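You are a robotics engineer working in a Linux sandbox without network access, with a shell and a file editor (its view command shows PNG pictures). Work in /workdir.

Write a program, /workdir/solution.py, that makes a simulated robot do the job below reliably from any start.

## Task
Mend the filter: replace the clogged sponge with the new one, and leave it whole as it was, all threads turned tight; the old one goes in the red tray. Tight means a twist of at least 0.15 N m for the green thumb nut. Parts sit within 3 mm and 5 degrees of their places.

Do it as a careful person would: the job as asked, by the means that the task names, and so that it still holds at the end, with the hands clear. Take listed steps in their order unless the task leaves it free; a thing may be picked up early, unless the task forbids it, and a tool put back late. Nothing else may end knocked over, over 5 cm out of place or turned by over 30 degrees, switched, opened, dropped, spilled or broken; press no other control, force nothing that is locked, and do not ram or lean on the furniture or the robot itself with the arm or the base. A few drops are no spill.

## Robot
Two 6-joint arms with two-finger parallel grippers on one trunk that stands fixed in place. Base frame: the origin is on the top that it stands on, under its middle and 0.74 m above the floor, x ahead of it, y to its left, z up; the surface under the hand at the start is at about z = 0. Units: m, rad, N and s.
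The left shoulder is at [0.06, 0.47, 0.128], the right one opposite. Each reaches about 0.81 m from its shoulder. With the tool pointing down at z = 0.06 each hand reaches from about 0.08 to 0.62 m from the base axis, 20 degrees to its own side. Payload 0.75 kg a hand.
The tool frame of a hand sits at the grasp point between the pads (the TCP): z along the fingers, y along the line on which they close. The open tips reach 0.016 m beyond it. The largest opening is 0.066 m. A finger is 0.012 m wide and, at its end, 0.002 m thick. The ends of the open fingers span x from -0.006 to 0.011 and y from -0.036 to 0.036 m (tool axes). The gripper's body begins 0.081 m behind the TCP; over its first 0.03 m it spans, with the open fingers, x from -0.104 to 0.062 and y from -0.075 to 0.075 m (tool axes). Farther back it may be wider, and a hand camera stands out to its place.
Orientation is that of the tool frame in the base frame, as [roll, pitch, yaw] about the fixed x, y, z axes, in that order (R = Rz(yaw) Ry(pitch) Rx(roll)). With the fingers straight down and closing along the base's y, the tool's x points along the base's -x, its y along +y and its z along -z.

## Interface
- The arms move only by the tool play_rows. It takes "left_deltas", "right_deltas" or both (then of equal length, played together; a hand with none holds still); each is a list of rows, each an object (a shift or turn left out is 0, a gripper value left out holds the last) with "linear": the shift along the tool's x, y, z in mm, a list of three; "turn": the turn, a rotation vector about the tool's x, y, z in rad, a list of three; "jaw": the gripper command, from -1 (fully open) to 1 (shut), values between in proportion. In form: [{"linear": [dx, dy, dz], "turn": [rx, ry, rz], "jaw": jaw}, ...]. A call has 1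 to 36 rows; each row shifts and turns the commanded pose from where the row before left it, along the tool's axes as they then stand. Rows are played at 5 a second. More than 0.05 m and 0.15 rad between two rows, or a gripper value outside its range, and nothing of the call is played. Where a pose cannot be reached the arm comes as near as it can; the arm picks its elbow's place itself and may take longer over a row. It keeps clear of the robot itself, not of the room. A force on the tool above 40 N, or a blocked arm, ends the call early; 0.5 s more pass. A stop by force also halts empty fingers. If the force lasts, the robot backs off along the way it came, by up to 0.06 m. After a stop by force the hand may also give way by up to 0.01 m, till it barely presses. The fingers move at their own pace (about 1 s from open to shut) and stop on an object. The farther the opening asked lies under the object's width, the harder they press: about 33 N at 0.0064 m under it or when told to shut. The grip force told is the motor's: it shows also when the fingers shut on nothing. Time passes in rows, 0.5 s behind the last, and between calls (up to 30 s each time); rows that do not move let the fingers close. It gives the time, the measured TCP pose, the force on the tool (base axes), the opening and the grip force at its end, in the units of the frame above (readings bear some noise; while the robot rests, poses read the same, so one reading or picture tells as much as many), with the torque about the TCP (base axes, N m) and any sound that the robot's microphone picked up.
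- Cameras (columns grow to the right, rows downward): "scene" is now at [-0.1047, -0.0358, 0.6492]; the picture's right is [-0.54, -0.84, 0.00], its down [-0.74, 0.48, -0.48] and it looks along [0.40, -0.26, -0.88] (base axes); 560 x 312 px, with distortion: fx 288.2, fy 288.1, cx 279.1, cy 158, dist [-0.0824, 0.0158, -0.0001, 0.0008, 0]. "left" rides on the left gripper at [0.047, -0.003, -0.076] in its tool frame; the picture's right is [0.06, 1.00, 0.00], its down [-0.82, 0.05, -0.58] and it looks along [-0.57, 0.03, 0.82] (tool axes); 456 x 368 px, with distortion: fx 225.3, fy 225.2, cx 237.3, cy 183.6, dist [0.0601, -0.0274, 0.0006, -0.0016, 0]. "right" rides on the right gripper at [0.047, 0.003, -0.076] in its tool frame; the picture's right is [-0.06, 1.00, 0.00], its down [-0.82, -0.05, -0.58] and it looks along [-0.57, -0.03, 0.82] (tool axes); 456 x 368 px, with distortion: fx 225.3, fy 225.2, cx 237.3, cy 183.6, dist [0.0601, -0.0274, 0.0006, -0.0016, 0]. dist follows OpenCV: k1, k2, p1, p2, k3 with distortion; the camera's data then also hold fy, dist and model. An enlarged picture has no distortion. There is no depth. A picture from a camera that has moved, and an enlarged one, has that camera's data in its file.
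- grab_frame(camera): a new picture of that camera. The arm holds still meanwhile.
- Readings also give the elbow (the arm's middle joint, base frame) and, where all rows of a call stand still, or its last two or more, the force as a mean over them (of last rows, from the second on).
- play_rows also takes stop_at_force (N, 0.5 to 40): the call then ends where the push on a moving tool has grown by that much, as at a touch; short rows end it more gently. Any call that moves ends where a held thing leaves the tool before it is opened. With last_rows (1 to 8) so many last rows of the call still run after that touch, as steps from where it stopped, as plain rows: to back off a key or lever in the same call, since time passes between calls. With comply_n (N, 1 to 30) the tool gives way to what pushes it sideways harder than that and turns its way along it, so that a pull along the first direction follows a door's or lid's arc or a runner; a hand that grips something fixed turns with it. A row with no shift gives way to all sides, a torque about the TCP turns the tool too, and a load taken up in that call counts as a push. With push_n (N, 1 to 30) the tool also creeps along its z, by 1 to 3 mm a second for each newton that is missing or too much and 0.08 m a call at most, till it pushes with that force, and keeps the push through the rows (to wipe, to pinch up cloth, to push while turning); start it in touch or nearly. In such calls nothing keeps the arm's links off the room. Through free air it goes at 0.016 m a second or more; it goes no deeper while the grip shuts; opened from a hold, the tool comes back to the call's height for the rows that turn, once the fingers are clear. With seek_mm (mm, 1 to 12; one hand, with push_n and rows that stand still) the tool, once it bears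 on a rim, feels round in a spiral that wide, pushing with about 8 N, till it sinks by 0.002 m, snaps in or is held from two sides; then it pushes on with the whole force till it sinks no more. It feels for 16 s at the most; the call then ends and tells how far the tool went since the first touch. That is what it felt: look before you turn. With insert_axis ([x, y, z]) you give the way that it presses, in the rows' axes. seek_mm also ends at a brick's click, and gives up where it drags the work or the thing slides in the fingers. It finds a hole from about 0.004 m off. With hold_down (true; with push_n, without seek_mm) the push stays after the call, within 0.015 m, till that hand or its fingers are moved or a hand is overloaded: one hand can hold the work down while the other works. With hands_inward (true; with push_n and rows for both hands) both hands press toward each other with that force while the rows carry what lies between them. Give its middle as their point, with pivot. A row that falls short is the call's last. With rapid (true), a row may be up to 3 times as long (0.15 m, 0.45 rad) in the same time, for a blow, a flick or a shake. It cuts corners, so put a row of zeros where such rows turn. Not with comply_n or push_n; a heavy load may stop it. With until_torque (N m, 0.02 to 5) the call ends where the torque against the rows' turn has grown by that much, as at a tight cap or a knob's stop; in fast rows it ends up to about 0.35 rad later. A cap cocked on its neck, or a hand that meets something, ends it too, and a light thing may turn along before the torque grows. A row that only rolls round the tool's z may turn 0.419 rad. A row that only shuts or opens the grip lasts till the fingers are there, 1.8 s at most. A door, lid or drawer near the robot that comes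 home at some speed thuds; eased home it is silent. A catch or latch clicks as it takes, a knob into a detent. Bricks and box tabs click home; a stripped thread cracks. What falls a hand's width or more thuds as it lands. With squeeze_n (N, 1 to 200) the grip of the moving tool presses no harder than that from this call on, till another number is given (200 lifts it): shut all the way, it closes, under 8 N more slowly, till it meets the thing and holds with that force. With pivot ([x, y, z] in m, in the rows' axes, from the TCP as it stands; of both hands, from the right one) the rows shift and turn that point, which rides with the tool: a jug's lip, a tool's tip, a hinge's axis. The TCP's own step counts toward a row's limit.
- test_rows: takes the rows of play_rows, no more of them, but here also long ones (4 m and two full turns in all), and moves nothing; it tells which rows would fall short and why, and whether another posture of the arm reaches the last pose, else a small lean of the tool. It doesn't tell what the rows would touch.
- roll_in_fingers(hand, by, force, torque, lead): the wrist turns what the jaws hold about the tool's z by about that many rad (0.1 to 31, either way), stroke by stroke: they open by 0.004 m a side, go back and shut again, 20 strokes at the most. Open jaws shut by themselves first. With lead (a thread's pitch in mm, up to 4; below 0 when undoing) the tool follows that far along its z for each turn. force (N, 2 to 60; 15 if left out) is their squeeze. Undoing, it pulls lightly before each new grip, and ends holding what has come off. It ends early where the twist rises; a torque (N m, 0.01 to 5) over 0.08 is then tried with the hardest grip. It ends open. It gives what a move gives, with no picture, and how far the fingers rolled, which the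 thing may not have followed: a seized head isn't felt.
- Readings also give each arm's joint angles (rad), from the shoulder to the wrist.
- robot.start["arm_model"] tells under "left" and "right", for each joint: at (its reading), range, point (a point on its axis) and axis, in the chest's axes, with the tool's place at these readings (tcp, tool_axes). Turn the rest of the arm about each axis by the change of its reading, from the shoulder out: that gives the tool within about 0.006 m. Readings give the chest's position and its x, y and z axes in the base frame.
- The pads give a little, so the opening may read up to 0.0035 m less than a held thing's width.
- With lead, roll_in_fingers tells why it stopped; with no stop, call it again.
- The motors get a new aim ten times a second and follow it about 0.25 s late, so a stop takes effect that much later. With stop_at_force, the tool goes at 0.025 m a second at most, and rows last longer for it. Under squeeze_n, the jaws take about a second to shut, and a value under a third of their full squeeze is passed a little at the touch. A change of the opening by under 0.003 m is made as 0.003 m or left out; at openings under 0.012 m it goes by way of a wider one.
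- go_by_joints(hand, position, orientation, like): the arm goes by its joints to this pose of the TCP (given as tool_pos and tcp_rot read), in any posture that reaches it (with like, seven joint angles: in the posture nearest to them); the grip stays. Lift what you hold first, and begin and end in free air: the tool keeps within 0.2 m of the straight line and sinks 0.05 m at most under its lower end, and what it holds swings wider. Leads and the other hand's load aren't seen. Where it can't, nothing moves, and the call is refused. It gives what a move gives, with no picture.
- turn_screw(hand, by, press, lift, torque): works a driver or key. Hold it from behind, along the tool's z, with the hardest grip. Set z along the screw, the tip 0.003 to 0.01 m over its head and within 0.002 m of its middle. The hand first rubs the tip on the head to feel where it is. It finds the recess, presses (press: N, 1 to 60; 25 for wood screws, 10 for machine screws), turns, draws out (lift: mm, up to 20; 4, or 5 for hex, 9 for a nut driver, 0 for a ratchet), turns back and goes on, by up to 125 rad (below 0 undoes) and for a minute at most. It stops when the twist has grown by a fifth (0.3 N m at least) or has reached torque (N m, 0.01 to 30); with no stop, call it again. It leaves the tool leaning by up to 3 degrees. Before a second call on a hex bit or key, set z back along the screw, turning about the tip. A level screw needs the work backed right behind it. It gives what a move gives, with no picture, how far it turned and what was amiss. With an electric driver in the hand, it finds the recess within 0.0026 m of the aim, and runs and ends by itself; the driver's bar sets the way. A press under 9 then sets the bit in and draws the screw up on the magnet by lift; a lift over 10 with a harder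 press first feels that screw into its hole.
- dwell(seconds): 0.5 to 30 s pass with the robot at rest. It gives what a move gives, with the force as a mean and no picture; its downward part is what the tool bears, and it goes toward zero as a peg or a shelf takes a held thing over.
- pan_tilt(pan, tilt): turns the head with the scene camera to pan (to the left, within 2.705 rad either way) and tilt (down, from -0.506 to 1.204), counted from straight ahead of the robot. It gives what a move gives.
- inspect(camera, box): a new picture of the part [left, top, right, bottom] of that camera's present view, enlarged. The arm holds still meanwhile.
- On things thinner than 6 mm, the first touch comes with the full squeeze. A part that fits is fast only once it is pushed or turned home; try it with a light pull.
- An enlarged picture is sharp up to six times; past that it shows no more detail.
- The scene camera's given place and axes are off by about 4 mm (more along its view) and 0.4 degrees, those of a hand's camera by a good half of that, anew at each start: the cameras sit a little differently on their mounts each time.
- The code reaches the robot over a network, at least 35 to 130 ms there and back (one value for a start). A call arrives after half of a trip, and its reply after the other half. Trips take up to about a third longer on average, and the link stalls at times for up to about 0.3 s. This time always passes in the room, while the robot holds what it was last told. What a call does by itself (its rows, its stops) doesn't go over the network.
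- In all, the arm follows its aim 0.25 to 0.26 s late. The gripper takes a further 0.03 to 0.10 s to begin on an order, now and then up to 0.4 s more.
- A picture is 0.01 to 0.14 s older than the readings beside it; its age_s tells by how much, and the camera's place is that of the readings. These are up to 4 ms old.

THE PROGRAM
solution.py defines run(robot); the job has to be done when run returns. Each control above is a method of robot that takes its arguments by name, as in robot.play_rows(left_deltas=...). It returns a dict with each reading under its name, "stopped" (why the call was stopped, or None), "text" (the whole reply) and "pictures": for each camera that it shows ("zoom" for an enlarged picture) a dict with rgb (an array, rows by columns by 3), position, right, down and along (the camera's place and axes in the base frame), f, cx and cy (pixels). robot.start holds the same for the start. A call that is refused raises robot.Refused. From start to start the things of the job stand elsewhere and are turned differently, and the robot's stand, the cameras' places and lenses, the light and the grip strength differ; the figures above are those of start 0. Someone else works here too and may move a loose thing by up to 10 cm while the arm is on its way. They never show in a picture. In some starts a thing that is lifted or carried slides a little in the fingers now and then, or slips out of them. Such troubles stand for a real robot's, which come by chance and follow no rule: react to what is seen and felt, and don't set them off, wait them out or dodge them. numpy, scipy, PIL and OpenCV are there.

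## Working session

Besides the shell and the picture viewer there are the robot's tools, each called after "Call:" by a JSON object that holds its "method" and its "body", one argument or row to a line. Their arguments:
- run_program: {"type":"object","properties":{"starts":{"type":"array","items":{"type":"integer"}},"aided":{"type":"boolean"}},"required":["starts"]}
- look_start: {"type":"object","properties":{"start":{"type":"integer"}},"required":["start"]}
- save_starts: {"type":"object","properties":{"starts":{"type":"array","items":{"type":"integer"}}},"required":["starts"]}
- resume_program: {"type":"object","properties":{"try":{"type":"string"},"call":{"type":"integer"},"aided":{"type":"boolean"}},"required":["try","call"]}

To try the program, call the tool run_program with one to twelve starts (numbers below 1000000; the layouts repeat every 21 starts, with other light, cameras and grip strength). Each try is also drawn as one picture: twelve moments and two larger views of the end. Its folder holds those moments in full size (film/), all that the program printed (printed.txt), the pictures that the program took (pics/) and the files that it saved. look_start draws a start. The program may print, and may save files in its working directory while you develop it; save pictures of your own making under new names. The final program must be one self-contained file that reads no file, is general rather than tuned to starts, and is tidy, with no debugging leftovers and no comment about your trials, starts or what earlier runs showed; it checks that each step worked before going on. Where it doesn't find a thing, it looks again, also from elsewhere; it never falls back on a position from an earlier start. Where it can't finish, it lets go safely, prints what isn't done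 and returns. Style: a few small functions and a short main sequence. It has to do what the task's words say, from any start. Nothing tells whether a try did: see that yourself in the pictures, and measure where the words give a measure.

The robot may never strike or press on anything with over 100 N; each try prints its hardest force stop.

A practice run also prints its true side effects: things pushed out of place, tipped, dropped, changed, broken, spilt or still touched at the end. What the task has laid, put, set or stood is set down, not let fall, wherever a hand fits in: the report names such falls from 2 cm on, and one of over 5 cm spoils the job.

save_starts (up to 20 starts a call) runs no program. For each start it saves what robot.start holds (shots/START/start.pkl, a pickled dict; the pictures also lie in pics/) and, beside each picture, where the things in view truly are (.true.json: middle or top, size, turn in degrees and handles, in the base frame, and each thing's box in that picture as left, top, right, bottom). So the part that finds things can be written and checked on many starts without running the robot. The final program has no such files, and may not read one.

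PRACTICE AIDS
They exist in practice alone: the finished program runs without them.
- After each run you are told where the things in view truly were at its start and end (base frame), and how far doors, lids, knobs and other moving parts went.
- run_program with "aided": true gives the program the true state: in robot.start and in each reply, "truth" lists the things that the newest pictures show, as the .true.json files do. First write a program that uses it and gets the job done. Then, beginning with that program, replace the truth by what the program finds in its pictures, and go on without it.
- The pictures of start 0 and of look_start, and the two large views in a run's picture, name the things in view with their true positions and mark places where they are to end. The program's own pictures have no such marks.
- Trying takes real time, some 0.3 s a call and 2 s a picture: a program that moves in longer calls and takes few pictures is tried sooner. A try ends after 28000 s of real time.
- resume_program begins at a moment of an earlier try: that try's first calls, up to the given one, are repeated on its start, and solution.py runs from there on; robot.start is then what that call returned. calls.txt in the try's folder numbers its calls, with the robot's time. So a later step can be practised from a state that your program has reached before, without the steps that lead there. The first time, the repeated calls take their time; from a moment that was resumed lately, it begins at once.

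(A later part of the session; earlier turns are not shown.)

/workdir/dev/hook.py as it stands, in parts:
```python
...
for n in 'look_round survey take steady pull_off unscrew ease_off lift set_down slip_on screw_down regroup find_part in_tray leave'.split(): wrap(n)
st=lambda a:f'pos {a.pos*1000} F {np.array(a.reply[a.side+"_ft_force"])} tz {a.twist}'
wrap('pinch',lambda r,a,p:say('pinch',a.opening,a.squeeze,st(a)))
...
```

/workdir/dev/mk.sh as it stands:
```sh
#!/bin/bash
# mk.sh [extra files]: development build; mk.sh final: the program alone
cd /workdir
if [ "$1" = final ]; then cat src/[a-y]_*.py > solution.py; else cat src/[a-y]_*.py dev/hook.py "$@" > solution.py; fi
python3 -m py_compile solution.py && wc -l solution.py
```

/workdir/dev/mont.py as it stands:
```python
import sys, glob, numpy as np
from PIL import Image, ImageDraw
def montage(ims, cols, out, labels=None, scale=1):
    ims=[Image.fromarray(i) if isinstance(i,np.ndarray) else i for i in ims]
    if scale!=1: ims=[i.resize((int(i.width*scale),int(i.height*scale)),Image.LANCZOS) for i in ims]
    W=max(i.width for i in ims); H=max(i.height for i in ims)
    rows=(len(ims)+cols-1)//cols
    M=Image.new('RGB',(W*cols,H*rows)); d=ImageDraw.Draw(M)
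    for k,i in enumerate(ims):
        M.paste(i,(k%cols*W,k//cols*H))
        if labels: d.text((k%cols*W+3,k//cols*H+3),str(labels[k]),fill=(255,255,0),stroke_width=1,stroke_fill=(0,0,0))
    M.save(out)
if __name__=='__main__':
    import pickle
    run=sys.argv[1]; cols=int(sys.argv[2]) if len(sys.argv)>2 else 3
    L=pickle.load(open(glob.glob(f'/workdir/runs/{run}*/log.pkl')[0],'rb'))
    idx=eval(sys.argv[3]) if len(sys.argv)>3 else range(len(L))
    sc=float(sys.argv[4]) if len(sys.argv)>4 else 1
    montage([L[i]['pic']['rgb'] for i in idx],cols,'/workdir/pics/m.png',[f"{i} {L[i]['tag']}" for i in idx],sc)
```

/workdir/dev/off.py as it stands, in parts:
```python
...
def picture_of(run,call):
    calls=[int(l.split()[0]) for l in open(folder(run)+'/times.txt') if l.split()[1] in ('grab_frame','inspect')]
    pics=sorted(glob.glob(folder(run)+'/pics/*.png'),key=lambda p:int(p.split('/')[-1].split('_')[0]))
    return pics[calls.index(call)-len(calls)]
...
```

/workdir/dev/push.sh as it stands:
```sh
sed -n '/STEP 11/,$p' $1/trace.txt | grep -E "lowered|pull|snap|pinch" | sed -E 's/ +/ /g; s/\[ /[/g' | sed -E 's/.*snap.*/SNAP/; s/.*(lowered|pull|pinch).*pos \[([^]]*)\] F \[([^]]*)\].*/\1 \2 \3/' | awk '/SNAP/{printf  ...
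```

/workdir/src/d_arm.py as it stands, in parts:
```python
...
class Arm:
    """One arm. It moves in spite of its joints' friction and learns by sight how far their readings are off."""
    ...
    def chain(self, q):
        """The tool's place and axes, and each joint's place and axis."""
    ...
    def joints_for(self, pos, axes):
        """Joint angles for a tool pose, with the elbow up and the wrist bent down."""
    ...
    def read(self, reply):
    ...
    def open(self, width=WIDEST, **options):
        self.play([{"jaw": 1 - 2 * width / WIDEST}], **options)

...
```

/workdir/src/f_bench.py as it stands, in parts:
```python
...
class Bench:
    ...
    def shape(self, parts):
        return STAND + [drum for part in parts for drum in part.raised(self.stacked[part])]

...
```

```bash
cd /workdir; for d in runs/034_start* runs/031_start*; do echo -n "$d pull: "; sed -n '/STEP 0/,/STEP 1 /p' $d/trace.txt | grep -E "pull |pop" | sed -E 's/ +/ /g; s/\[ /[/g' | awk -v d=$d '/pop/{printf "POP "; exit} {a=$3; sub(/.*F \[/,""); gsub(/\]/,""); if ($3<0) printf "%.0f ",$3}'; echo -n " push: "; dev/push.sh $d | grep -oE "\|[-0-9]+ [-0-9]+\) SNAP \([^)]*\)" | tr '\n' ' '; echo; done; ls runs/034_start19; cat runs/034_start19/*.json 2>/dev/null | head -c 1500
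```

```text
runs/034_start12 pull: -4 -10 POP  push: |6 16) SNAP (0.2 -1.2 -5.3|10 26) 
runs/034_start13 pull: -3 -10 POP  push: |4 16) SNAP (-0.6 -0.4 -2.6|10 20) 
runs/034_start15 pull: -12 POP  push: |-12 20) SNAP (-0.4 1.7 -6.2|-11 28) 
runs/034_start16 pull: -3 -10 POP  push: |7 18) SNAP (-0.8 -2.1 -4.5|10 25) 
runs/034_start17 pull: -2 -11 POP  push: |5 17) SNAP (-0.7 -0.5 -3.6|12 24) 
runs/034_start18 pull: -5 -10 POP  push: |9 15) SNAP (-0.1 -1.2 -6.8|10 21) 
runs/034_start19 pull: -7 -6 POP  push: 
runs/034_start4 pull: -6 -6 POP  push: |11 22) SNAP (-0.1 -1.0 -6.0|13 27) 
runs/031_start1 pull: -0 -0 -4 -8 POP  push: |7 19) SNAP (-0.2 -0.8 -5.0|7 23) 
runs/031_start14 pull: -6 -13 POP  push: |7 22) SNAP (0.0 -1.1 -4.9|12 31) 
runs/031_start2 pull: -7 -14 POP  push: |11 21) SNAP (0.0 -1.2 -3.2|13 28) 
runs/031_start4 pull: -7 -6 -8 POP  push: 
runs/031_start5 pull: -8 -9 -6 -18 POP  push: |10 19) SNAP (0.1 -2.0 -10.1|14 27) |6 20) SNAP (-0.2 -2.0 -4.3|9 27) 
runs/031_start6 pull: -8 POP  push: |3 15) SNAP (-1.5 -3.1 -7.0|1 21) 
runs/031_start8 pull: -6 -9 POP  push: |6 18) SNAP (-1.1 -1.5 -6.9|9 27) 
runs/031_start9 pull: -2 -14 POP  push: |5 17) SNAP (-0.4 -0.6 -7.9|10 25) 
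calls.txt
film
film.png
log.pkl
pics
printed.txt
solution.py
state14.pkl
state230.pkl
state250.pkl
state268.pkl
state284.pkl
state333.pkl
state359.pkl
state389.pkl
state418.pkl
state442.pkl
state601.pkl
state99.pkl
times.txt
trace.txt
```

```bash
cd /workdir; for d in runs/034_start19 runs/034_start15 runs/034_start4; do echo $d; sed -n '/STEP 10/,/STEP 11/p' $d/trace.txt | grep -E "pinch|bear|roll" | sed -E 's/ +/ /g; s/\[ /[/g' | head -22 | cut -c1-120; done; sed -n 620,626p runs/034_start19/calls.txt | cut -c1-600
```

```text
runs/034_start19
 449 pinch 0.0339 33.4 pos [184.1 -204.8 18.3] F [-0.1 1.5 -0.5] tz 0.05
 473 pinch 0.0339 33.0 pos [133.4 -80.4 164.1] F [1.6 2.7 -0.4] tz -0.01
 480 bear 10 pos [133.4 -80.4 163.9] F [0.5 3.2 8.8] tz -0.03
 481 roll 5.000 True q 2.300 pos [131.5 -80.6 162.9] F [0.2 -0.5 1.3] tz 0.02
 481 bear 0 pos [131.5 -80.6 162.9] F [0.2 -0.5 1.3] tz 0.02
 492 pinch 0.0346 32.5 pos [132.6 -80.9 163.2] F [-0.2 0.1 -0.2] tz -0.01
 494 bear 10 pos [132.4 -80.7 163. ] F [-0.4 4.7 11.1] tz -0.02
 495 roll 5.000 True q 2.300 pos [131.7 -80.9 162. ] F [0.2 -1.2 1.6] tz 0.03
 495 bear 0 pos [131.7 -80.9 162. ] F [0.2 -1.2 1.6] tz 0.03
 503 pinch 0.0346 32.8 pos [132.8 -80.5 162.8] F [0.9 1.3 0.2] tz -0.01
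 506 bear 10 pos [132.9 -80.7 162.8] F [0.6 6.1 9.6] tz 0.0
 507 roll 5.000 True q 2.284 pos [132.2 -81.7 161.6] F [0.8 1.4 3.5] tz 0.06
 508 bear 0 pos [132.2 -81.8 161.7] F [0. -4.1 0.8] tz 0.06
 519 pinch 0.0342 32.4 pos [133.4 -81.9 163.3] F [0.9 2.2 0.5] tz 0.03
 521 bear 10 pos [133.4 -81.9 163.3] F [1.5 6.3 12.1] tz 0.02
 522 roll 5.000 True q 2.285 pos [131.8 -82.5 162.3] F [1.6 5.2 11. ] tz 0.03
 523 bear 0 pos [132. -82.5 162.3] F [-0.4 -3.6 -0.2] tz 0.05
 534 pinch 0.0346 33.0 pos [133.3 -81.7 163.1] F [1.4 5. 3.2] tz -0.01
 535 bear 10 pos [133.4 -81.8 163.1] F [1.4 4.6 8.5] tz 0.01
 536 roll 5.000 True q 2.290 pos [132.1 -82.8 161.8] F [1.1 1.9 1.4] tz -0.05
 536 bear 0 pos [132.1 -82.8 161.8] F [1.1 1.9 1.4] tz -0.05
 547 pinch 0.0339 33.0 pos [133.5 -82.7 162.5] F [0.7 3.7 0.4] tz -0.01
runs/034_start15
 460 pinch 0.0338 33.2 pos [229. 20.4 18.3] F [-1.2 2. -0.6] tz -0.04
 481 pinch 0.0342 32.9 pos [122.1 96.1 163.7] F [-0.8 0.1 1.5] tz 0.03
 485 bear 10 pos [121.9 96.2 163.5] F [-0.1 -2.7 11.2] tz -0.01
 486 roll 5.000 True q 2.292 pos [121.8 96.4 162.5] F [-0.2 -1.8 4. ] tz 0.03
 487 bear 0 pos [121.8 96.4 162.5] F [-0.8 -0.5 0.3] tz 0.0
 497 pinch 0.0346 32.9 pos [122.1 96.7 163.1] F [-1.1 2.1 -0.1] tz -0.02
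 504 bear 10 pos [121.9 96.9 162.9] F [0. -0.1 8.6] tz 0.02
 505 roll 5.000 True q 2.297 pos [121.4 97.3 161.6] F [-0.1 -0.7 8.7] tz 0.06
 506 bear 0 pos [121.4 97.3 161.7] F [-0.9 0.9 2. ] tz 0.01
 515 pinch 0.0347 32.8 pos [121.4 96.9 163.7] F [-0.2 1.2 -0.5] tz 0.0
 516 bear 10 pos [121.5 97. 163.4] F [-0.5 -1.4 8.8] tz -0.02
 517 roll 5.000 True q 2.291 pos [121.9 97.9 162.4] F [0.6 -0.7 2.4] tz 0.03
 517 bear 0 pos [121.9 97.9 162.4] F [0.6 -0.7 2.4] tz 0.03
 524 pinch 0.0338 33.2 pos [121.8 98.2 164.2] F [-0.2 2. 0.2] tz 0.04
 530 bear 10 pos [121.7 98.4 164. ] F [0.6 -6.6 12.3] tz -0.04
 531 roll 5.000 True q 2.285 pos [121.7 98.5 162.7] F [1.1 -3.1 6.9] tz -0.01
 532 bear 0 pos [121.6 99.4 162.7] F [-1. 3.6 0.3] tz 0.01
 539 pinch 0.0347 32.8 pos [121.6 98.9 162.8] F [-0.2 -1.6 -0.9] tz 0.01
 540 bear 10 pos [121.5 99. 162.7] F [1.1 -5.8 8.9] tz 0.01
 541 roll 5.000 True q 2.299 pos [121.8 100.1 161.5] F [1.3 -2.1 3.9] tz 0.02
 542 bear 0 pos [121.8 100.1 161.5] F [0.7 0.1 0.2] tz 0.01
 549 pinch 0.0338 33.4 pos [121.2 99.9 163.2] F [0.3 -1.4 0.6] tz -0.01
runs/034_start4
 465 pinch 0.0338 32.4 pos [97. -189.7 19.7] F [0.1 1.3 1.6] tz 0.01
 480 bear 6 pos [128.6 -50.3 171.3] F [-2. 0.7 4.9] tz -0.06
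 488 pinch 0.0338 32.4 pos [129.8 -48.4 163.6] F [-0.5 -0.5 0.1] tz 0.03
 489 bear 10 pos [129.8 -48.4 163.5] F [0.6 5.5 12.4] tz -0.01
 490 roll 5.000 True q 2.327 pos [128.2 -48.8 162.5] F [-0.1 2.5 2. ] tz 0.01
 490 bear 0 pos [128.2 -48.8 162.5] F [-0.1 2.5 2. ] tz 0.01
 499 pinch 0.035 32.6 pos [129.1 -48.9 163.8] F [-0.1 0.2 -0.7] tz 0.02
 502 bear 10 pos [129.3 -49.2 163.6] F [0.5 4.7 11. ] tz 0.03
 503 roll 5.000 True q 2.287 pos [129.1 -49.4 162.6] F [0. 0.3 1.8] tz 0.03
 503 bear 0 pos [129.1 -49.4 162.6] F [0. 0.3 1.8] tz 0.03
 512 pinch 0.0338 32.6 pos [129. -49.7 164.3] F [0.8 2.8 -0.2] tz -0.04
 514 bear 10 pos [129.1 -49.9 164.2] F [1.5 2.4 12.5] tz 0.01
 515 roll 5.000 True q 2.293 pos [129.1 -50.7 162.7] F [1.1 3.7 6.1] tz 0.03
 516 bear 0 pos [129.2 -50.6 162.7] F [0.6 2.1 0.1] tz 0.04
 525 pinch 0.0346 33.5 pos [130. -49.5 164.4] F [0.2 1.6 -0.4] tz -0.01
 526 bear 10 pos [130. -49.5 164.3] F [1.1 4.9 10.2] tz 0.01
 527 roll 5.000 True q 2.297 pos [128.4 -50.1 163.5] F [-0.9 3.1 4.3] tz 0.05
 528 bear 0 pos [128.3 -50.1 163.3] F [-1.6 -2.9 0.2] tz 0.06
 535 pinch 0.0342 32.9 pos [129.7 -50. 164.4] F [0.2 0.9 -0.1] tz 0.03
 536 bear 10 pos [129.7 -50. 164.4] F [0.9 4.9 9.6] tz -0.03
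 537 roll 5.000 True q 2.293 pos [128.6 -50.9 163.3] F [-1.5 0.1 2.9] tz 0.02
 538 bear 0 pos [128.6 -50.9 163.3] F [0.1 -1.1 -0.6] tz 0.03
620 955.5 s play_rows
621 956.3 s play_rows
622 957.1 s play_rows
623 957.8 s play_rows
624 958.6 s play_rows
625 959.4 s play_rows
626 960.1 s play_rows
```

```bash
cd /workdir; cat > dev/x6.py <<'EOF'
STOP=2
_play=Arm.play; PL=open('plays.txt','w')
def play(s,rows,**o):
    r=_play(s,rows,**o); who=[f.name for f in traceback.extract_stack()]
    tag='pull' if 'pull' in who else 'roll' if 'roll' in who else 'move'
    PL.write(repr((CUR['n'],s.side,tag,r,s.joints_for(*s.aim).tolist(),s.joints_for(*s.told).tolist(),s.reply[s.side+'_ft_force'],s.reply[s.side+'_torque'],s.shoulder.tolist()))+'\n'); PL.flush()
    return r
Arm.play=play
EOF
dev/mk.sh dev/x6.py; grep -l STIFF dev/*.py dev/old/* 2>/dev/null
```

```text
1542 solution.py
```

Call:
{"method": "run_program", "body": {
  "starts": [19,15],
  "aided": true
}}

```text
start 19: the program ran to its end; ended at 404 s after 238 calls; force stops 0; side effects: none; picture: runs/035_start19/film.png
truly, at the start (base frame, m): filter stand middle [0.133, -0.083, 0.086], turned -83.0 degrees; green gravel basket middle [0.133, -0.083, 0.033], turned -83.0 degrees; new sponge middle [0.134, -0.329, 0.018], turned -73.0 degrees; white ring basket middle [0.133, -0.083, 0.094], turned -83.0 degrees; orange carbon basket middle [0.133, -0.083, 0.12], turned -83.0 degrees; filter cover middle [0.133, -0.083, 0.138], turned -83.0 degrees; green thumb nut middle [0.133, -0.083, 0.15], turned -83.0 degrees; outlet pipe middle [0.133, -0.083, 0.186], turned -83.0 degrees; clogged sponge middle [0.133, -0.083, 0.063], turned -83.0 degrees; tower scrap top [0.041, 0.182,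 0.004], turned -121.0 degrees; leaflet middle [0.41, -0.421, 0.133], turned -89.0 degrees
truly, at the end (base frame, m): filter stand middle [0.126, -0.085, 0.086], turned -75.0 degrees; green gravel basket middle [0.126, -0.085, 0.033], turned -75.0 degrees; new sponge middle [0.134, -0.329, 0.018], turned -73.0 degrees; white ring basket middle [0.127, -0.085, 0.094], turned -84.0 degrees; orange carbon basket middle [0.127, -0.086, 0.12], turned -83.0 degrees; filter cover middle [0.127, -0.086, 0.138], turned -83.0 degrees; green thumb nut middle [0.183, -0.208, 0.007], turned 176.0 degrees; outlet pipe middle [0.018, -0.144, 0.025], turned -53.0 degrees; clogged sponge middle [0.127, -0.086, 0.064], turned -84.0 degrees; tower scrap top [0.041, 0.182, 0.004], turned -121.0 degrees; leaflet middle [0.41, -0.421, 0.133], turned -89.0 degrees; red tray middle [0.041, 0.182, 0.015], turned -121.0 degrees

start 15: the program ran to its end; ended at 423 s after 251 calls; force stops 0; side effects: none; picture: runs/035_start15/film.png
truly, at the start (base frame, m): filter stand middle [0.119, 0.091, 0.086], turned -92.0 degrees; green gravel basket middle [0.119, 0.091, 0.033], turned -92.0 degrees; new sponge middle [0.175, -0.221, 0.018], turned -84.0 degrees; white ring basket middle [0.119, 0.091, 0.094], turned -92.0 degrees; orange carbon basket middle [0.119, 0.091, 0.12], turned -92.0 degrees; filter cover middle [0.119, 0.091, 0.138], turned -92.0 degrees; green thumb nut middle [0.119, 0.091, 0.15], turned -92.0 degrees; outlet pipe middle [0.119, 0.091, 0.186], turned -92.0 degrees; clogged sponge middle [0.119, 0.091, 0.063], turned -92.0 degrees; tower scrap top [0.11, 0.289, 0.004], turned -86.0 degrees; leaflet middle [0.44, -0.303, 0.133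], turned -86.0 degrees; red tray middle [0.11, 0.289, 0.015], turned -86.0 degrees
truly, at the end (base frame, m): filter stand middle [0.116, 0.09, 0.086], turned -94.0 degrees; green gravel basket middle [0.116, 0.09, 0.033], turned -94.0 degrees; new sponge middle [0.175, -0.221, 0.018], turned -84.0 degrees; white ring basket middle [0.116, 0.089, 0.094], turned -92.0 degrees; orange carbon basket middle [0.116, 0.09, 0.12], turned -95.0 degrees; filter cover middle [0.116, 0.09, 0.138], turned -95.0 degrees; green thumb nut middle [-0.012, 0.123, 0.007], turned 14.0 degrees; outlet pipe middle [0.243, 0.03, 0.025], turned -87.0 degrees; clogged sponge middle [0.117, 0.09, 0.064], turned -94.0 degrees; red tray middle [0.11, 0.289, 0.015], turned -86.0 degrees; leaflet middle [0.44, -0.303, 0.133], turned -86.0 degrees
```

```bash
cd /workdir; cat > dev/t19.py <<'EOF'
import sys,numpy as np
exec(''.join(open(f'/workdir/src/{f}').read() for f in ('a_head.py','b_vision.py','c_scene.py','d_arm.py')))
np.set_printoptions(precision=2,suppress=True,linewidth=200)
for d in sys.argv[1:]:
  R=[eval(l) for l in open(d+'/plays.txt')]
  for side in ('left','right'):
    a=Arm.__new__(Arm); X=[];Y=[];prev=None
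    for n,s,tag,ok,cmd,q,F,M,sh in R:
        if s!=side: continue
        a.shoulder=np.array(sh); q=np.array(q); cmd=np.array(cmd)
        pos,ax,piv,h=a.chain(q); tau=np.cross(h,pos-piv)@F+h@M
        cur=(cmd-q,tau)
        if prev is not None and tag=='pull' and ok: X.append(cur[0]-prev[0]); Y.append(cur[1]-prev[1])
        prev=cur if ok else None
    X=np.array(X);Y=np.array(Y)
    if len(X)>2:
        K=-(X*Y).sum(0)/(X*X).sum(0); print(d,side,len(X),'K',K,'rms',np.std(Y+X*K,0),'of',np.std(Y,0))
        K=np.linalg.lstsq(X[:,[1,2,4]],-Y[:,[1,2,4]],rcond=None)[0]; print(K.T)
        if len(X)>20:
          for x,y in list(zip(X,Y))[:30]: print('   ',x[[1,2,4]]*1000,y[[1,2,4]])
EOF
python3 dev/t19.py runs/035_start19 runs/035_start15
```

```text
runs/035_start19 left 19 K [147.94 324.31 482.63  54.53 -15.23  19.58] rms [1.61 2.2  2.16 0.57 1.26 0.12] of [1.82 7.3  5.07 4.14 1.26 0.16]
[[247.24 207.72 -15.1 ]
 [120.3  277.92  70.87]
 [-35.55 185.35 106.21]]
runs/035_start19 right 39 K [  6.36 306.49 366.64  19.83  52.97   3.19] rms [0.36 1.15 1.63 0.17 0.67 0.04] of [0.36 3.29 3.58 0.18 0.71 0.04]
[[193.93 130.9   26.72]
 [234.34 100.78  40.35]
 [ 23.8   37.48  33.24]]
    [-6.32 -9.   -4.97] [2.22 3.03 0.89]
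    [-8.18 -7.63 -2.64] [3.56 4.03 1.02]
    [-0.21  2.07 -1.04] [-3.4  -2.94 -0.32]
    [-9.46 -9.61 -5.56] [3.04 2.28 0.43]
    [ 2.31  2.65 21.35] [-1.36 -1.32 -0.63]
    [12.19 10.    0.29] [-3.17 -3.2  -0.78]
    [13.95  6.7   3.16] [-3.69 -3.82 -0.35]
    [-2.8  -6.1   1.39] [3.43 4.82 1.08]
    [13.82  7.83  1.82] [-4.92 -5.07 -0.69]
    [-9.96 -5.81 -4.1 ] [3.76 4.68 1.  ]
    [ 7.56  7.29 -1.98] [-3.81 -4.98 -0.97]
    [-10.34  -8.17  -2.41] [3.04 3.55 0.79]
    [-18.68 -14.12  -2.12] [5.45 6.5  1.48]
    [11.03 11.52 -2.02] [-1.23 -0.39  0.11]
    [12.86  7.83  1.21] [-4.84 -5.66 -0.99]
    [-17.69 -15.81  -0.04] [4.2  3.95 0.52]
    [-9.8  -8.93  0.26] [4.69 5.38 1.01]
    [10.52  8.34  1.79] [-2.62 -2.73 -0.58]
    [ 7.76  8.64 -1.82] [-3.39 -4.33 -0.99]
    [-6.8  -4.37 -1.83] [1.58 2.38 0.73]
    [-9.81 -8.57 -0.  ] [2.77 2.96 0.57]
    [8.68 7.47 0.02] [-1.77 -2.07 -0.6 ]
    [-8.88 -7.18 -0.17] [2.18 2.1  0.42]
    [ 7.59  7.89 -1.11] [-1.57 -0.4   0.35]
    [-14.45 -15.18   1.97] [5.29 5.6  0.93]
    [6.69 4.56 1.88] [-1.06 -1.64 -0.37]
    [9.15 7.16 0.08] [-2.13 -1.88 -0.33]
    [-14.94 -12.9   -0.26] [3.96 3.73 0.6 ]
    [ 9.46  9.04 -1.19] [-3.34 -2.95 -0.38]
    [-12.76 -14.17   2.5 ] [4.02 3.89 0.66]
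runs/035_start15 left 40 K [-247.49  306.29  366.23   32.11   91.05    1.2 ] rms [0.4  1.44 1.54 0.19 0.66 0.04] of [0.42 3.23 3.39 0.2  0.67 0.04]
[[-70.89 431.38 438.78]
 [-10.98 377.49 411.87]
 [ 21.84  39.79  58.  ]]
    [-7.11 -8.42 -2.48] [4.94 5.13 0.96]
    [-6.85  4.14 -3.14] [-2.93 -1.91  0.01]
    [12.    9.87 -0.07] [-3.46 -4.98 -1.46]
    [8.72 4.85 2.01] [-1.85 -1.07  0.09]
    [-14.27 -12.98   0.13] [3.83 3.45 0.43]
    [11.97  9.96  0.11] [-1.52 -2.68 -1.09]
    [11.7   9.63  0.7 ] [-4.43 -4.41 -0.51]
    [ 4.23  3.13 -0.25] [-0.57 -1.03 -0.38]
    [-18.28 -14.47  -2.1 ] [4.23 4.31 0.64]
    [ 9.94 10.05 -1.99] [-2.39 -1.71  0.03]
    [-12.76 -11.8    0.13] [2.92 3.93 1.03]
    [10.31  9.23  0.09] [-3.67 -3.75 -0.65]
    [-5.31 -2.01 -2.29] [2.09 2.36 0.53]
    [ 3.62  4.51 -1.1 ] [-1.18 -1.09 -0.14]
    [-17.29 -15.8   -0.1 ] [6.02 6.58 1.33]
    [ 8.76  8.01 -0.76] [-1.97 -2.07 -0.37]
    [-9.31 -9.57  0.9 ] [2.35 3.06 0.84]
    [8.1  6.34 0.49] [-2.26 -2.28 -0.32]
    [-10.32 -12.09   0.92] [3.58 3.81 0.4 ]
    [ 4.66  1.91 -0.5 ] [-1.17 -1.53 -0.19]
    [ 7.15  7.85 -0.69] [-1.74 -1.27 -0.05]
    [-13.85 -12.47  -0.04] [5.83 5.56 0.82]
    [8.02 7.68 0.08] [-2.32 -1.19  0.25]
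    [ 8.24  7.38 -0.05] [-1.24 -0.49  0.14]
    [5.76 2.32 2.52] [-3.08 -3.29 -0.38]
    [-7.78 -8.61  1.23] [3.36 3.17 0.53]
    [ 3.65  3.51 -0.22] [0.36 0.98 0.15]
    [7.2  5.86 0.59] [-4.14 -4.42 -0.63]
    [-9.72 -9.57  0.14] [4.66 5.32 0.89]
    [10.02  7.9   0.64] [-2.81 -3.34 -0.55]
runs/035_start15 right 4 K [148.66 283.85 312.57  50.78 -33.11   9.34] rms [1.43 1.72 1.52 0.85 1.   0.06] of [1.76 6.59 4.81 3.64 1.01 0.09]
[[ 281.2   -45.32 -373.62]
 [ 270.97 -132.44 -251.07]
 [ 105.79 -105.66   12.06]]
```

```bash
cd /workdir; cat > dev/t20.py <<'EOF'
import sys,numpy as np
exec(''.join(open(f'/workdir/src/{f}').read() for f in ('a_head.py','b_vision.py','c_scene.py','d_arm.py')))
np.set_printoptions(precision=2,suppress=True,linewidth=200)
R=[eval(l) for l in open(sys.argv[1]+'/plays.txt')]; a=Arm.__new__(Arm)
for n,s,tag,ok,cmd,q,F,M,sh in R:
    if s!=sys.argv[2] or not int(sys.argv[3])<=n<=int(sys.argv[4]): continue
    a.shoulder=np.array(sh); q=np.array(q); cmd=np.array(cmd)
    pos,ax,piv,h=a.chain(q); tau=np.cross(h,pos-piv)@F+h@M
    print(n,tag,np.round((cmd-q)*1000,1),F,M,tau,np.round(q[[1,2,4]]*1000,1))
EOF
python3 dev/t20.py runs/035_start19 right 100 150
```

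```text
100 move [ -0.1 -20.2   8.   -1.3  -6.8  -1.7] [-0.4, -2.0, -2.1] [0.22, -0.01, 0.03] [ 0.04  0.53  0.92  0.05  0.18 -0.02] [ 125.  1635.3 1397.6]
101 move [ -0.7 -23.3  11.3   1.5  -9.9  -1.6] [0.0, -1.4, -1.6] [0.18, 0.02, 0.03] [-0.07  0.4   0.65  0.01  0.1  -0.02] [ 125.6 1634.2 1400.1]
102 roll [ -0.  -23.   11.2   1.6  -9.4  -7.4] [0.3, -0.8, -1.3] [-0.04, 0.06, -0.02] [-0.19  0.53  0.62 -0.02  0.19  0.02] [ 125.3 1634.3 1399.6]
104 roll [  0.  -23.8  12.7   1.6  -8.3  11.3] [0.3, 1.0, 0.1] [-0.05, 0.1, -0.02] [-0.06  0.06 -0.23  0.06 -0.14  0.02] [ 126.1 1632.8 1398.5]
106 move [  0.4 -26.4  10.6  -2.3  -9.7   3. ] [-0.4, 0.6, -0.6] [-0.04, -0.06, 0.02] [ 0.22  0.28  0.07  0.03 -0.08 -0.02] [ 133.5 1625.4 1408.8]
107 move [ -0.9 -24.9  13.7   3.3  -5.9  -3.3] [0.8, 4.1, 0.9] [-0.03, -0.04, -0.01] [-0.02 -0.18 -1.3  -0.08 -0.81  0.01] [ 132.  1622.4 1404.9]
108 move [ -0.3 -22.6   6.5  -0.1  -7.3  -1.2] [0.7, 2.2, -0.7] [-0.08, -0.05, 0.0] [-0.11  0.42 -0.31 -0.12 -0.39 -0.  ] [ 129.7 1629.5 1406.4]
109 move [  0.2 -22.1   6.6  -1.9  -6.5   2.6] [-0.3, -0.3, 0.3] [-0.12, -0.05, 0.0] [ 0.09 -0.02  0.11 -0.02  0.18 -0.  ] [ 129.2 1629.4 1405.5]
110 move [  0.2 -22.5  13.6   0.7  -9.4   2.4] [0.7, 0.4, 1.1] [-0.2, 0.08, 0.0] [-0.24 -0.2  -0.24 -0.09  0.11 -0.01] [ 129.6 1622.4 1408.4]
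111 move [ -2.4 -22.5  11.    1.2  -7.6   0.3] [-0.3, -0.3, 0.3] [-0.1, 0.03, 0.0] [ 0.09 -0.03  0.1   0.06  0.17 -0.  ] [ 128.5 1623.9 1407.6]
112 pull [ -2.3 -10.3  21.    1.4  -7.3   0.4] [-1.3, 2.6, 8.0] [0.14, -0.19, -0.02] [ 0.66 -3.2  -3.1   0.12 -0.61  0.03] [ 128.2 1624.4 1407.5]
113 pull [-2.3  3.7 27.7 -0.2 -4.2  1.6] [0.4, 6.5, 19.0] [-0.26, 0.07, -0.01] [ 0.29 -6.89 -6.92  0.03 -0.96  0.  ] [ 126.3 1627.8 1404.6]
114 pull [-2.2  0.8 21.6 -1.4 -2.8  2.5] [-1.7, -1.8, 7.9] [0.3, -0.13, 0.02] [ 0.54 -3.46 -2.1   0.14  0.12 -0.01] [ 126.3 1627.8 1404.6]
115 pull [-2.1 14.7 29.4 -2.7 -1.   3.5] [-0.7, 3.3, 21.8] [0.03, 0.09, 0.03] [ 0.53 -8.38 -7.17  0.18 -0.57 -0.03] [ 126.  1628.2 1404.5]
116 pull [-2.1  4.7 23.6 -3.9 -5.1  4.4] [-1.8, -3.5, 10.6] [0.35, -0.1, 0.07] [ 0.51 -4.62 -2.49  0.12  0.43 -0.06] [ 129.3 1624.  1410. ]
117 pull [-2.1 12.3 30.9 -5.1 -7.   5.3] [-0.4, 4.5, 22.7] [-0.22, 0.16, 0.07] [ 0.54 -8.43 -7.47  0.17 -0.54 -0.08] [ 129.3 1624.2 1409.6]
118 pull [-2.1  1.9 22.7 -6.3 -9.5  5.2] [-2.2, 0.1, 14.2] [-0.11, 0.2, 0.05] [ 0.9  -5.39 -3.92  0.5   0.25 -0.06] [ 129.3 1624.2 1409.7]
119 roll [-2.2  2.1 22.9 -5.6 -9.6 -9.4] [-1.7, -2.2, 11.6] [0.21, 0.02, -0.05] [ 0.45 -4.8  -2.95  0.25  0.34  0.06] [ 129.2 1624.  1409.8]
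120 roll [ -2.3   1.4  26.5  -4.1 -12.5 -15.5] [-1.9, 1.2, 15.6] [-0.08, 0.02, -0.06] [ 0.75 -5.96 -4.68  0.31 -0.03  0.06] [ 129.9 1620.5 1412.8]
121 pull [ -2.  -17.3  12.3  -5.1 -14.6  -4. ] [-3.1, -7.6, 0.2] [0.15, 0.03, -0.05] [ 0.6  -0.51  1.83  0.43  1.46  0.05] [ 130.8 1619.  1414.8]
122 move [ -0.6 -17.   12.3  -2.3  -8.5  -5.3] [0.0, -1.6, -0.7] [-0.17, 0.11, 0.01] [-0.1   0.4   0.79  0.03  0.5  -0.02] [ 130.5 1619.  1408.7]
123 roll [ -0.3 -16.5  11.3  -0.6  -7.8   9.7] [0.2, -3.9, -1.7] [0.14, -0.01, -0.02] [-0.38  0.39  1.32 -0.13  0.62  0.03] [ 130.  1620.  1407.9]
125 roll [ -1.1 -17.9  13.4   1.8 -10.1   6.1] [0.3, 2.6, 1.2] [-0.15, 0.03, -0.05] [ 0.02 -0.22 -0.86  0.03 -0.36  0.04] [ 131.4 1617.9 1410.3]
127 move [ -0.4 -26.3  15.8  -1.  -10.7  -0.6] [-0.5, 0.0, -0.3] [-0.02, 0.05, 0.0] [ 0.19  0.14  0.14  0.14  0.04 -0.  ] [ 134.5 1619.  1410.5]
128 move [ -1.5 -23.9  11.7   2.3  -7.3  -1. ] [0.1, 1.8, 1.0] [0.0, -0.07, -0.02] [ 0.07 -0.34 -0.76 -0.04 -0.36  0.02] [ 133.3 1620.7 1408.7]
129 pull [ -1.9 -12.9  23.3   3.5  -9.3  -2.5] [-1.2, -0.2, 3.1] [0.31, -0.26, -0.03] [ 0.42 -1.57 -1.15  0.01 -0.25  0.05] [ 134.2 1619.5 1410.8]
130 pull [-1.9 -0.  31.1  1.8 -8.1 -3. ] [0.5, 7.4, 17.5] [-0.17, -0.06, -0.01] [ 0.32 -6.41 -6.81 -0.07 -1.24  0.01] [ 132.6 1622.9 1408.1]
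131 roll [ -1.4   1.   30.1  -0.6  -8.3 -11.5] [-0.8, 1.2, 17.7] [0.06, -0.08, -0.05] [ 0.34 -6.93 -5.48  0.02 -0.2   0.05] [ 131.5 1623.9 1408.3]
132 roll [  1.2   3.5  28.8  -0.5  -5.8 -15.1] [-0.5, 4.0, 17.9] [-0.19, 0.04, -0.06] [ 0.42 -6.64 -6.    0.13 -0.51  0.05] [ 129.  1625.2 1405.9]
133 pull [  1.1 -14.2  13.    0.1  -5.9  -9.2] [-0.2, 1.0, 6.8] [-0.2, -0.15, -0.06] [ 0.09 -2.44 -2.05 -0.14  0.01  0.06] [ 128.9 1625.4 1405.6]
134 pull [ -0.1 -24.    4.1   1.8  -5.6  -5.5] [-1.0, -5.9, -6.7] [0.17, 0.12, 0.06] [ 0.02  2.25  3.33  0.19  1.02 -0.06] [ 128.7 1625.3 1405.4]
135 pull [ -1.3 -13.4  12.4   2.2  -3.8  -1.9] [-0.9, -3.2, 0.1] [0.25, 0.21, 0.03] [ 0.15 -0.37  0.6   0.31  0.45 -0.03] [ 128.3 1625.5 1404.3]
136 move [ -1.6 -15.3  14.4   3.2  -6.6  -1.3] [0.1, -2.5, 0.3] [0.15, 0.05, -0.01] [-0.23 -0.34  0.4  -0.02  0.35  0.01] [ 130.1 1623.4 1407.1]
137 roll [  0.2 -14.6  13.6   1.5  -4.6   6.6] [-1.2, -3.8, -1.3] [0.15, -0.02, 0.01] [ 0.2   0.22  1.23  0.12  0.63 -0.01] [ 129.5 1624.3 1405. ]
139 roll [  1.1 -14.5  12.8   1.   -5.3  11.9] [-0.2, 1.0, 2.1] [-0.19, 0.03, 0.0] [ 0.15 -0.59 -0.66  0.06  0.01 -0.01] [ 129.4 1625.1 1405.8]
141 move [  0.5 -14.8  12.9  -0.2  -6.   -2.5] [-1.4, -3.6, 0.0] [0.17, -0.17, -0.03] [ 0.25 -0.33  0.77  0.03  0.56  0.04] [ 129.7 1624.9 1406.5]
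142 pull [ 0.  -7.1 21.6 -0.6 -7.8 -3. ] [-1.4, 3.2, 10.1] [-0.16, -0.27, 0.03] [ 0.79 -3.72 -3.57  0.02 -0.43 -0.03] [ 130.9 1624.1 1408.4]
143 pull [ -0.3 -13.9  17.2  -0.3  -9.6  -3.3] [-1.7, -1.2, 5.3] [-0.02, -0.23, -0.01] [ 0.56 -2.13 -1.19  0.04  0.3   0.02] [ 130.9 1624.1 1408.4]
144 roll [  0.2 -11.5  17.2  -1.4  -9.2 -20.1] [-0.3, -0.3, 6.7] [-0.22, 0.06, -0.05] [ 0.04 -2.39 -1.64  0.04  0.32  0.04] [ 128.5 1624.1 1407.9]
145 pull [ -0.4 -21.3   8.6  -0.5  -9.2  -5.8] [-1.5, -3.3, -0.8] [-0.2, -0.01, -0.02] [0.32 0.38 1.32 0.15 0.89 0.01] [ 128.4 1624.  1407.8]
146 move [ -0.6 -21.2   8.7   2.2  -8.4  -6.4] [-0.1, -3.2, -0.7] [-0.12, 0.08, 0.0] [-0.19  0.29  1.14 -0.02  0.76 -0.01] [ 128.3 1623.8 1407. ]
147 roll [  1.2 -21.4  10.4   1.1  -7.6   8. ] [-0.4, 0.5, 1.1] [-0.18, 0.09, 0.0] [ 0.19 -0.22 -0.24  0.14  0.11 -0.01] [ 128.5 1622.2 1406.2]
149 roll [  0.2 -21.6  11.7   2.6  -8.4   1.6] [-0.5, -1.1, -1.7] [-0.03, 0.09, 0.01] [ 0.12  0.67  0.84  0.15  0.27 -0.01] [ 128.7 1620.9 1407. ]
```

```bash
cd /workdir; cat dev/off.py; cat dev/show.py; cat dev/x5.py; cat dev/t18.py; grep -n "find_part white" -A 60 runs/034_start19/trace.txt | grep -vE " 0\.[0-3]" | head -20 | sed -E 's/ +/ /g' | cut -c1-170
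```

```text
import pickle,json,sys,glob,time
sys.path.insert(0,'/workdir/dev')
from mont import montage
exec(''.join(open(f).read() for f in sorted(glob.glob('/workdir/src/[a-y]_*.py'))))
np.set_printoptions(precision=2,suppress=True,linewidth=200)
NUTSHAPE=NUT.shape; Body.lobes=None
class Unpk(pickle.Unpickler):
    def persistent_load(s,k): return globals().get(k)
def folder(run): return sorted(glob.glob(f'/workdir/runs/{run}*' if '_' not in run else f'/workdir/runs/{run.split("_")[0]}_start{run.split("_")[1]}'))[0]
def log(run,_c={}):
    if run not in _c: _c[run]=Unpk(open(folder(run)+'/log.pkl','rb')).load()
    return _c[run]
def picture_of(run,call):
    calls=[int(l.split()[0]) for l in open(folder(run)+'/times.txt') if l.split()[1] in ('grab_frame','inspect')]
    pics=sorted(glob.glob(folder(run)+'/pics/*.png'),key=lambda p:int(p.split('/')[-1].split('_')[0]))
    return pics[calls.index(call)-len(calls)]
def entry(run,i):
    e=log(run)[i]; v=View.__new__(View); v.__dict__.update(e['view']); v.blurs={}
    v.rgb=cv2.imread(picture_of(run,v.call))[...,::-1].astype(np.float32)
    return v,e['guess'],e['screens'],e['body'],e['kw']
def overlay(view, body, screens=(),g=1):
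    im=(255*(view.rgb/255)**g).astype(np.uint8).copy()
    P,N,D=visible_outline(view,body,screens)
    for u in view.project(P) if len(P) else []: cv2.circle(im,tuple((u*16).astype(int)),12,(255,0,255),-1,cv2.LINE_AA,4)
    return im
# show.py RUN "indices" [cols] [scale]
exec(open('/workdir/dev/off.py').read())
run=sys.argv[1]; idx=list(eval(sys.argv[2])); ims=[]
for i in idx:
    v,g,s,b,kw=entry(run,i); ims.append(overlay(v,b,s,.8))
montage(ims,int(sys.argv[3]) if len(sys.argv)>3 else 4,'/workdir/pics/m.png',[f"{i} {log(run)[i]['tag']}" for i in idx],float(sys.argv[4]) if len(sys.argv)>4 else .8)
# at step 6, test the search for each loose part, then go on
_persist5=persist
def persist(bench,part,goal):
    if part is NEW:
        for p in list(bench.loose):
            keep=bench.loose.pop(p); n=len(LOG)
            try:
                find_part(bench,p); b=bench.loose.pop(p,None); bench.stacked.pop(p,None)
                say('FOUND',p.name,b and (b.foot-keep.foot)*1000,b and b.lies(),sorted([(round(float(e['body'].score),2),e['tag'][0]+('L' if e['body'].lies() else '')) for e in LOG[n:]])[::-1][:4])
            except Trouble: say('FOUND nothing',p.name)
            bench.loose[p]=keep; del LOG[n:]
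    _persist5(bench,part,goal)
exec(open('/workdir/dev/off.py').read())
class R: pass
for n in range(20):
    r=R(); r.start=pickle.load(open(f'/workdir/shots/{n}/start.pkl','rb')); b=Bench(r); v=View(r.start['pictures']['scene'])
    T=json.load(open(f'/workdir/shots/{n}/pics/000_scene.true.json')); T=next(x for x in T.values() if isinstance(x,list) and x and isinstance(x[0],dict))
    at=lambda s:next((np.array(t.get('centre',t.get('middle'))) for t in T if s in t['name']),None)
    l=find_leaflet(v)
    if l is not None: b.fixed=np.vstack([b.fixed,l])
    b.tray=find_tray(v); out=[]
    for name,shape in (('stand',b.shape(b.stacked)),('new',NEW.shape)):
        if at(name) is None: out.append(name+' none'); continue
        pl=likely_places(v,Body(shape,[0,0,0]),b.obstacles())
        d=[np.linalg.norm((p.foot-at(name))[:2]) for p in pl]; k=next((i for i,x in enumerate(d) if x<.02),-1)
        out.append(f"{name}:{k} {pl[k].score:.2f}/{pl[k==0].score:.2f}"); b.place=at('stand')*[1,1,0]
    print(n,*out,end=' | ')
397: 325 find_part white basket t=544/721
399- 328 fit#155 search 0.58 moved [-18.8 1.7 -5.7] lean [57.2 -0.1] foot [ 300.9 -120.7 21.4]
400- 328 fit#156 search 0.41 moved [-19.2 9.6 -2.5] lean [53.8 19.7] foot [ 301.9 -120.7 25.7]
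401- 328 fit#157 search 0.43 moved [-23.5 11.1 -1.3] lean [44.6 36. ] foot [ 301.3 -125.7 26.8]
402- 328 fit#158 search 0.53 moved [-23.2 13.8 -0.5] lean [28.9 49.5] foot [ 307.8 -128.4 27.9]
403- 328 fit#159 search 0.43 moved [-28.6 8.5 -0.7] lean [ 9.6 56.5] foot [ 310.1 -136.5 27.4]
404- 328 fit#160 search 0.40 moved [-16.4 9.9 -0.9] lean [-11.6 56.1] foot [ 330.8 -134.9 27.2]
406- 328 fit#162 search 0.40 moved [-23.4 1.9 -1.4] lean [-45.1 35.3] foot [ 337. -134.6 27.1]
411- 328 fit#167 search 0.51 moved [-33.2 -1.8 -0.9] lean [-27.2 -50.4] foot [ 320.2 -104.2 27.4]
412- 328 fit#168 search 0.43 moved [-28.8 0.7 -1.7] lean [ -8.7 -56.6] foot [317.2 -99.2 26.3]
413- 328 fit#169 search 0.53 moved [-26.1 -9.1 -0.7] lean [ 11.4 -56.1] foot [ 311.9 -109.3 26.9]
414- 328 fit#170 search 0.50 moved [-25.2 -5.9 -1.3] lean [ 28.9 -49.4] foot [ 305.8 -108.8 25.8]
415- 328 fit#171 search 0.44 moved [-21.6 -6.2 -0.7] lean [ 44.1 -36.5] foot [ 303.4 -114.1 26.3]
416- 328 fit#172 search 0.70 moved [-19.9 1.5 -2.9] lean [ 54.3 -18.3] foot [ 301. -113.8 24.7]
417- 328 FOUND white basket [-19.6 2.1 28. ] True [(0.7, 'sL'), (0.58, 'sL'), (0.53, 'sL'), (0.53, 'sL')]
418- 328 find_part clogged sponge t=546/728
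420- 333 fit#155 search 0.53 moved [ 0.4 -1.2 -1.9] lean [-0.2 -0.2] foot [ 48. 181.4 -1.9]
439- 333 FOUND clogged sponge [ 2.6 -0.2 -7. ] False [(0.53, 's'), (0.37, 'sL'), (0.35, 'sL'), (0.34, 'sL')]
440- 333 ==== STEP 6 new sponge rod
441- 333 take new sponge t=550/733
```

```bash
cd /workdir; sed -n 397,398p runs/034_start19/trace.txt | sed -E 's/ +/ /g'; grep -n "find_part white" -A 3 runs/034_start19/trace.txt | sed -E 's/ +/ /g'; cat runs/034_start19/calls.txt | sed -n 326,329p; python3 - <<'EOF'
exec(open('/workdir/dev/off.py').read())
print(picture_of('034_19',328), picture_of('034_19',327))
EOF
```

```text
 325 find_part white basket t=544/721
 328 fit#154 search 0.32 moved [-2. -4.3 -3.8] lean [-0.1 0. ] foot [ 340.5 -126.8 -3.8]
397: 325 find_part white basket t=544/721
398- 328 fit#154 search 0.32 moved [-2. -4.3 -3.8] lean [-0.1 0. ] foot [ 340.5 -126.8 -3.8]
399- 328 fit#155 search 0.58 moved [-18.8 1.7 -5.7] lean [57.2 -0.1] foot [ 300.9 -120.7 21.4]
400- 328 fit#156 search 0.41 moved [-19.2 9.6 -2.5] lean [53.8 19.7] foot [ 301.9 -120.7 25.7]
326 546.3 s pan_tilt
327 546.3 s grab_frame
328 547.5 s inspect
329 550.4 s pan_tilt
/workdir/runs/034_start19/pics/366_zoom.png /workdir/runs/034_start19/pics/365_scene.png
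```

```bash
cd /workdir; python3 - <<'EOF'
import cv2,numpy as np
a=cv2.imread('runs/034_start19/pics/365_scene.png'); b=cv2.imread('runs/034_start19/pics/366_zoom.png'); print(a.shape,b.shape)
a=cv2.resize(a,None,fx=1.5,fy=1.5); b=cv2.resize(b,(int(b.shape[1]*a.shape[0]/b.shape[0]),a.shape[0]))
cv2.imwrite('pics/m.png',np.hstack([a,b]))
EOF
```

```text
(312, 560, 3) (312, 560, 3)
```

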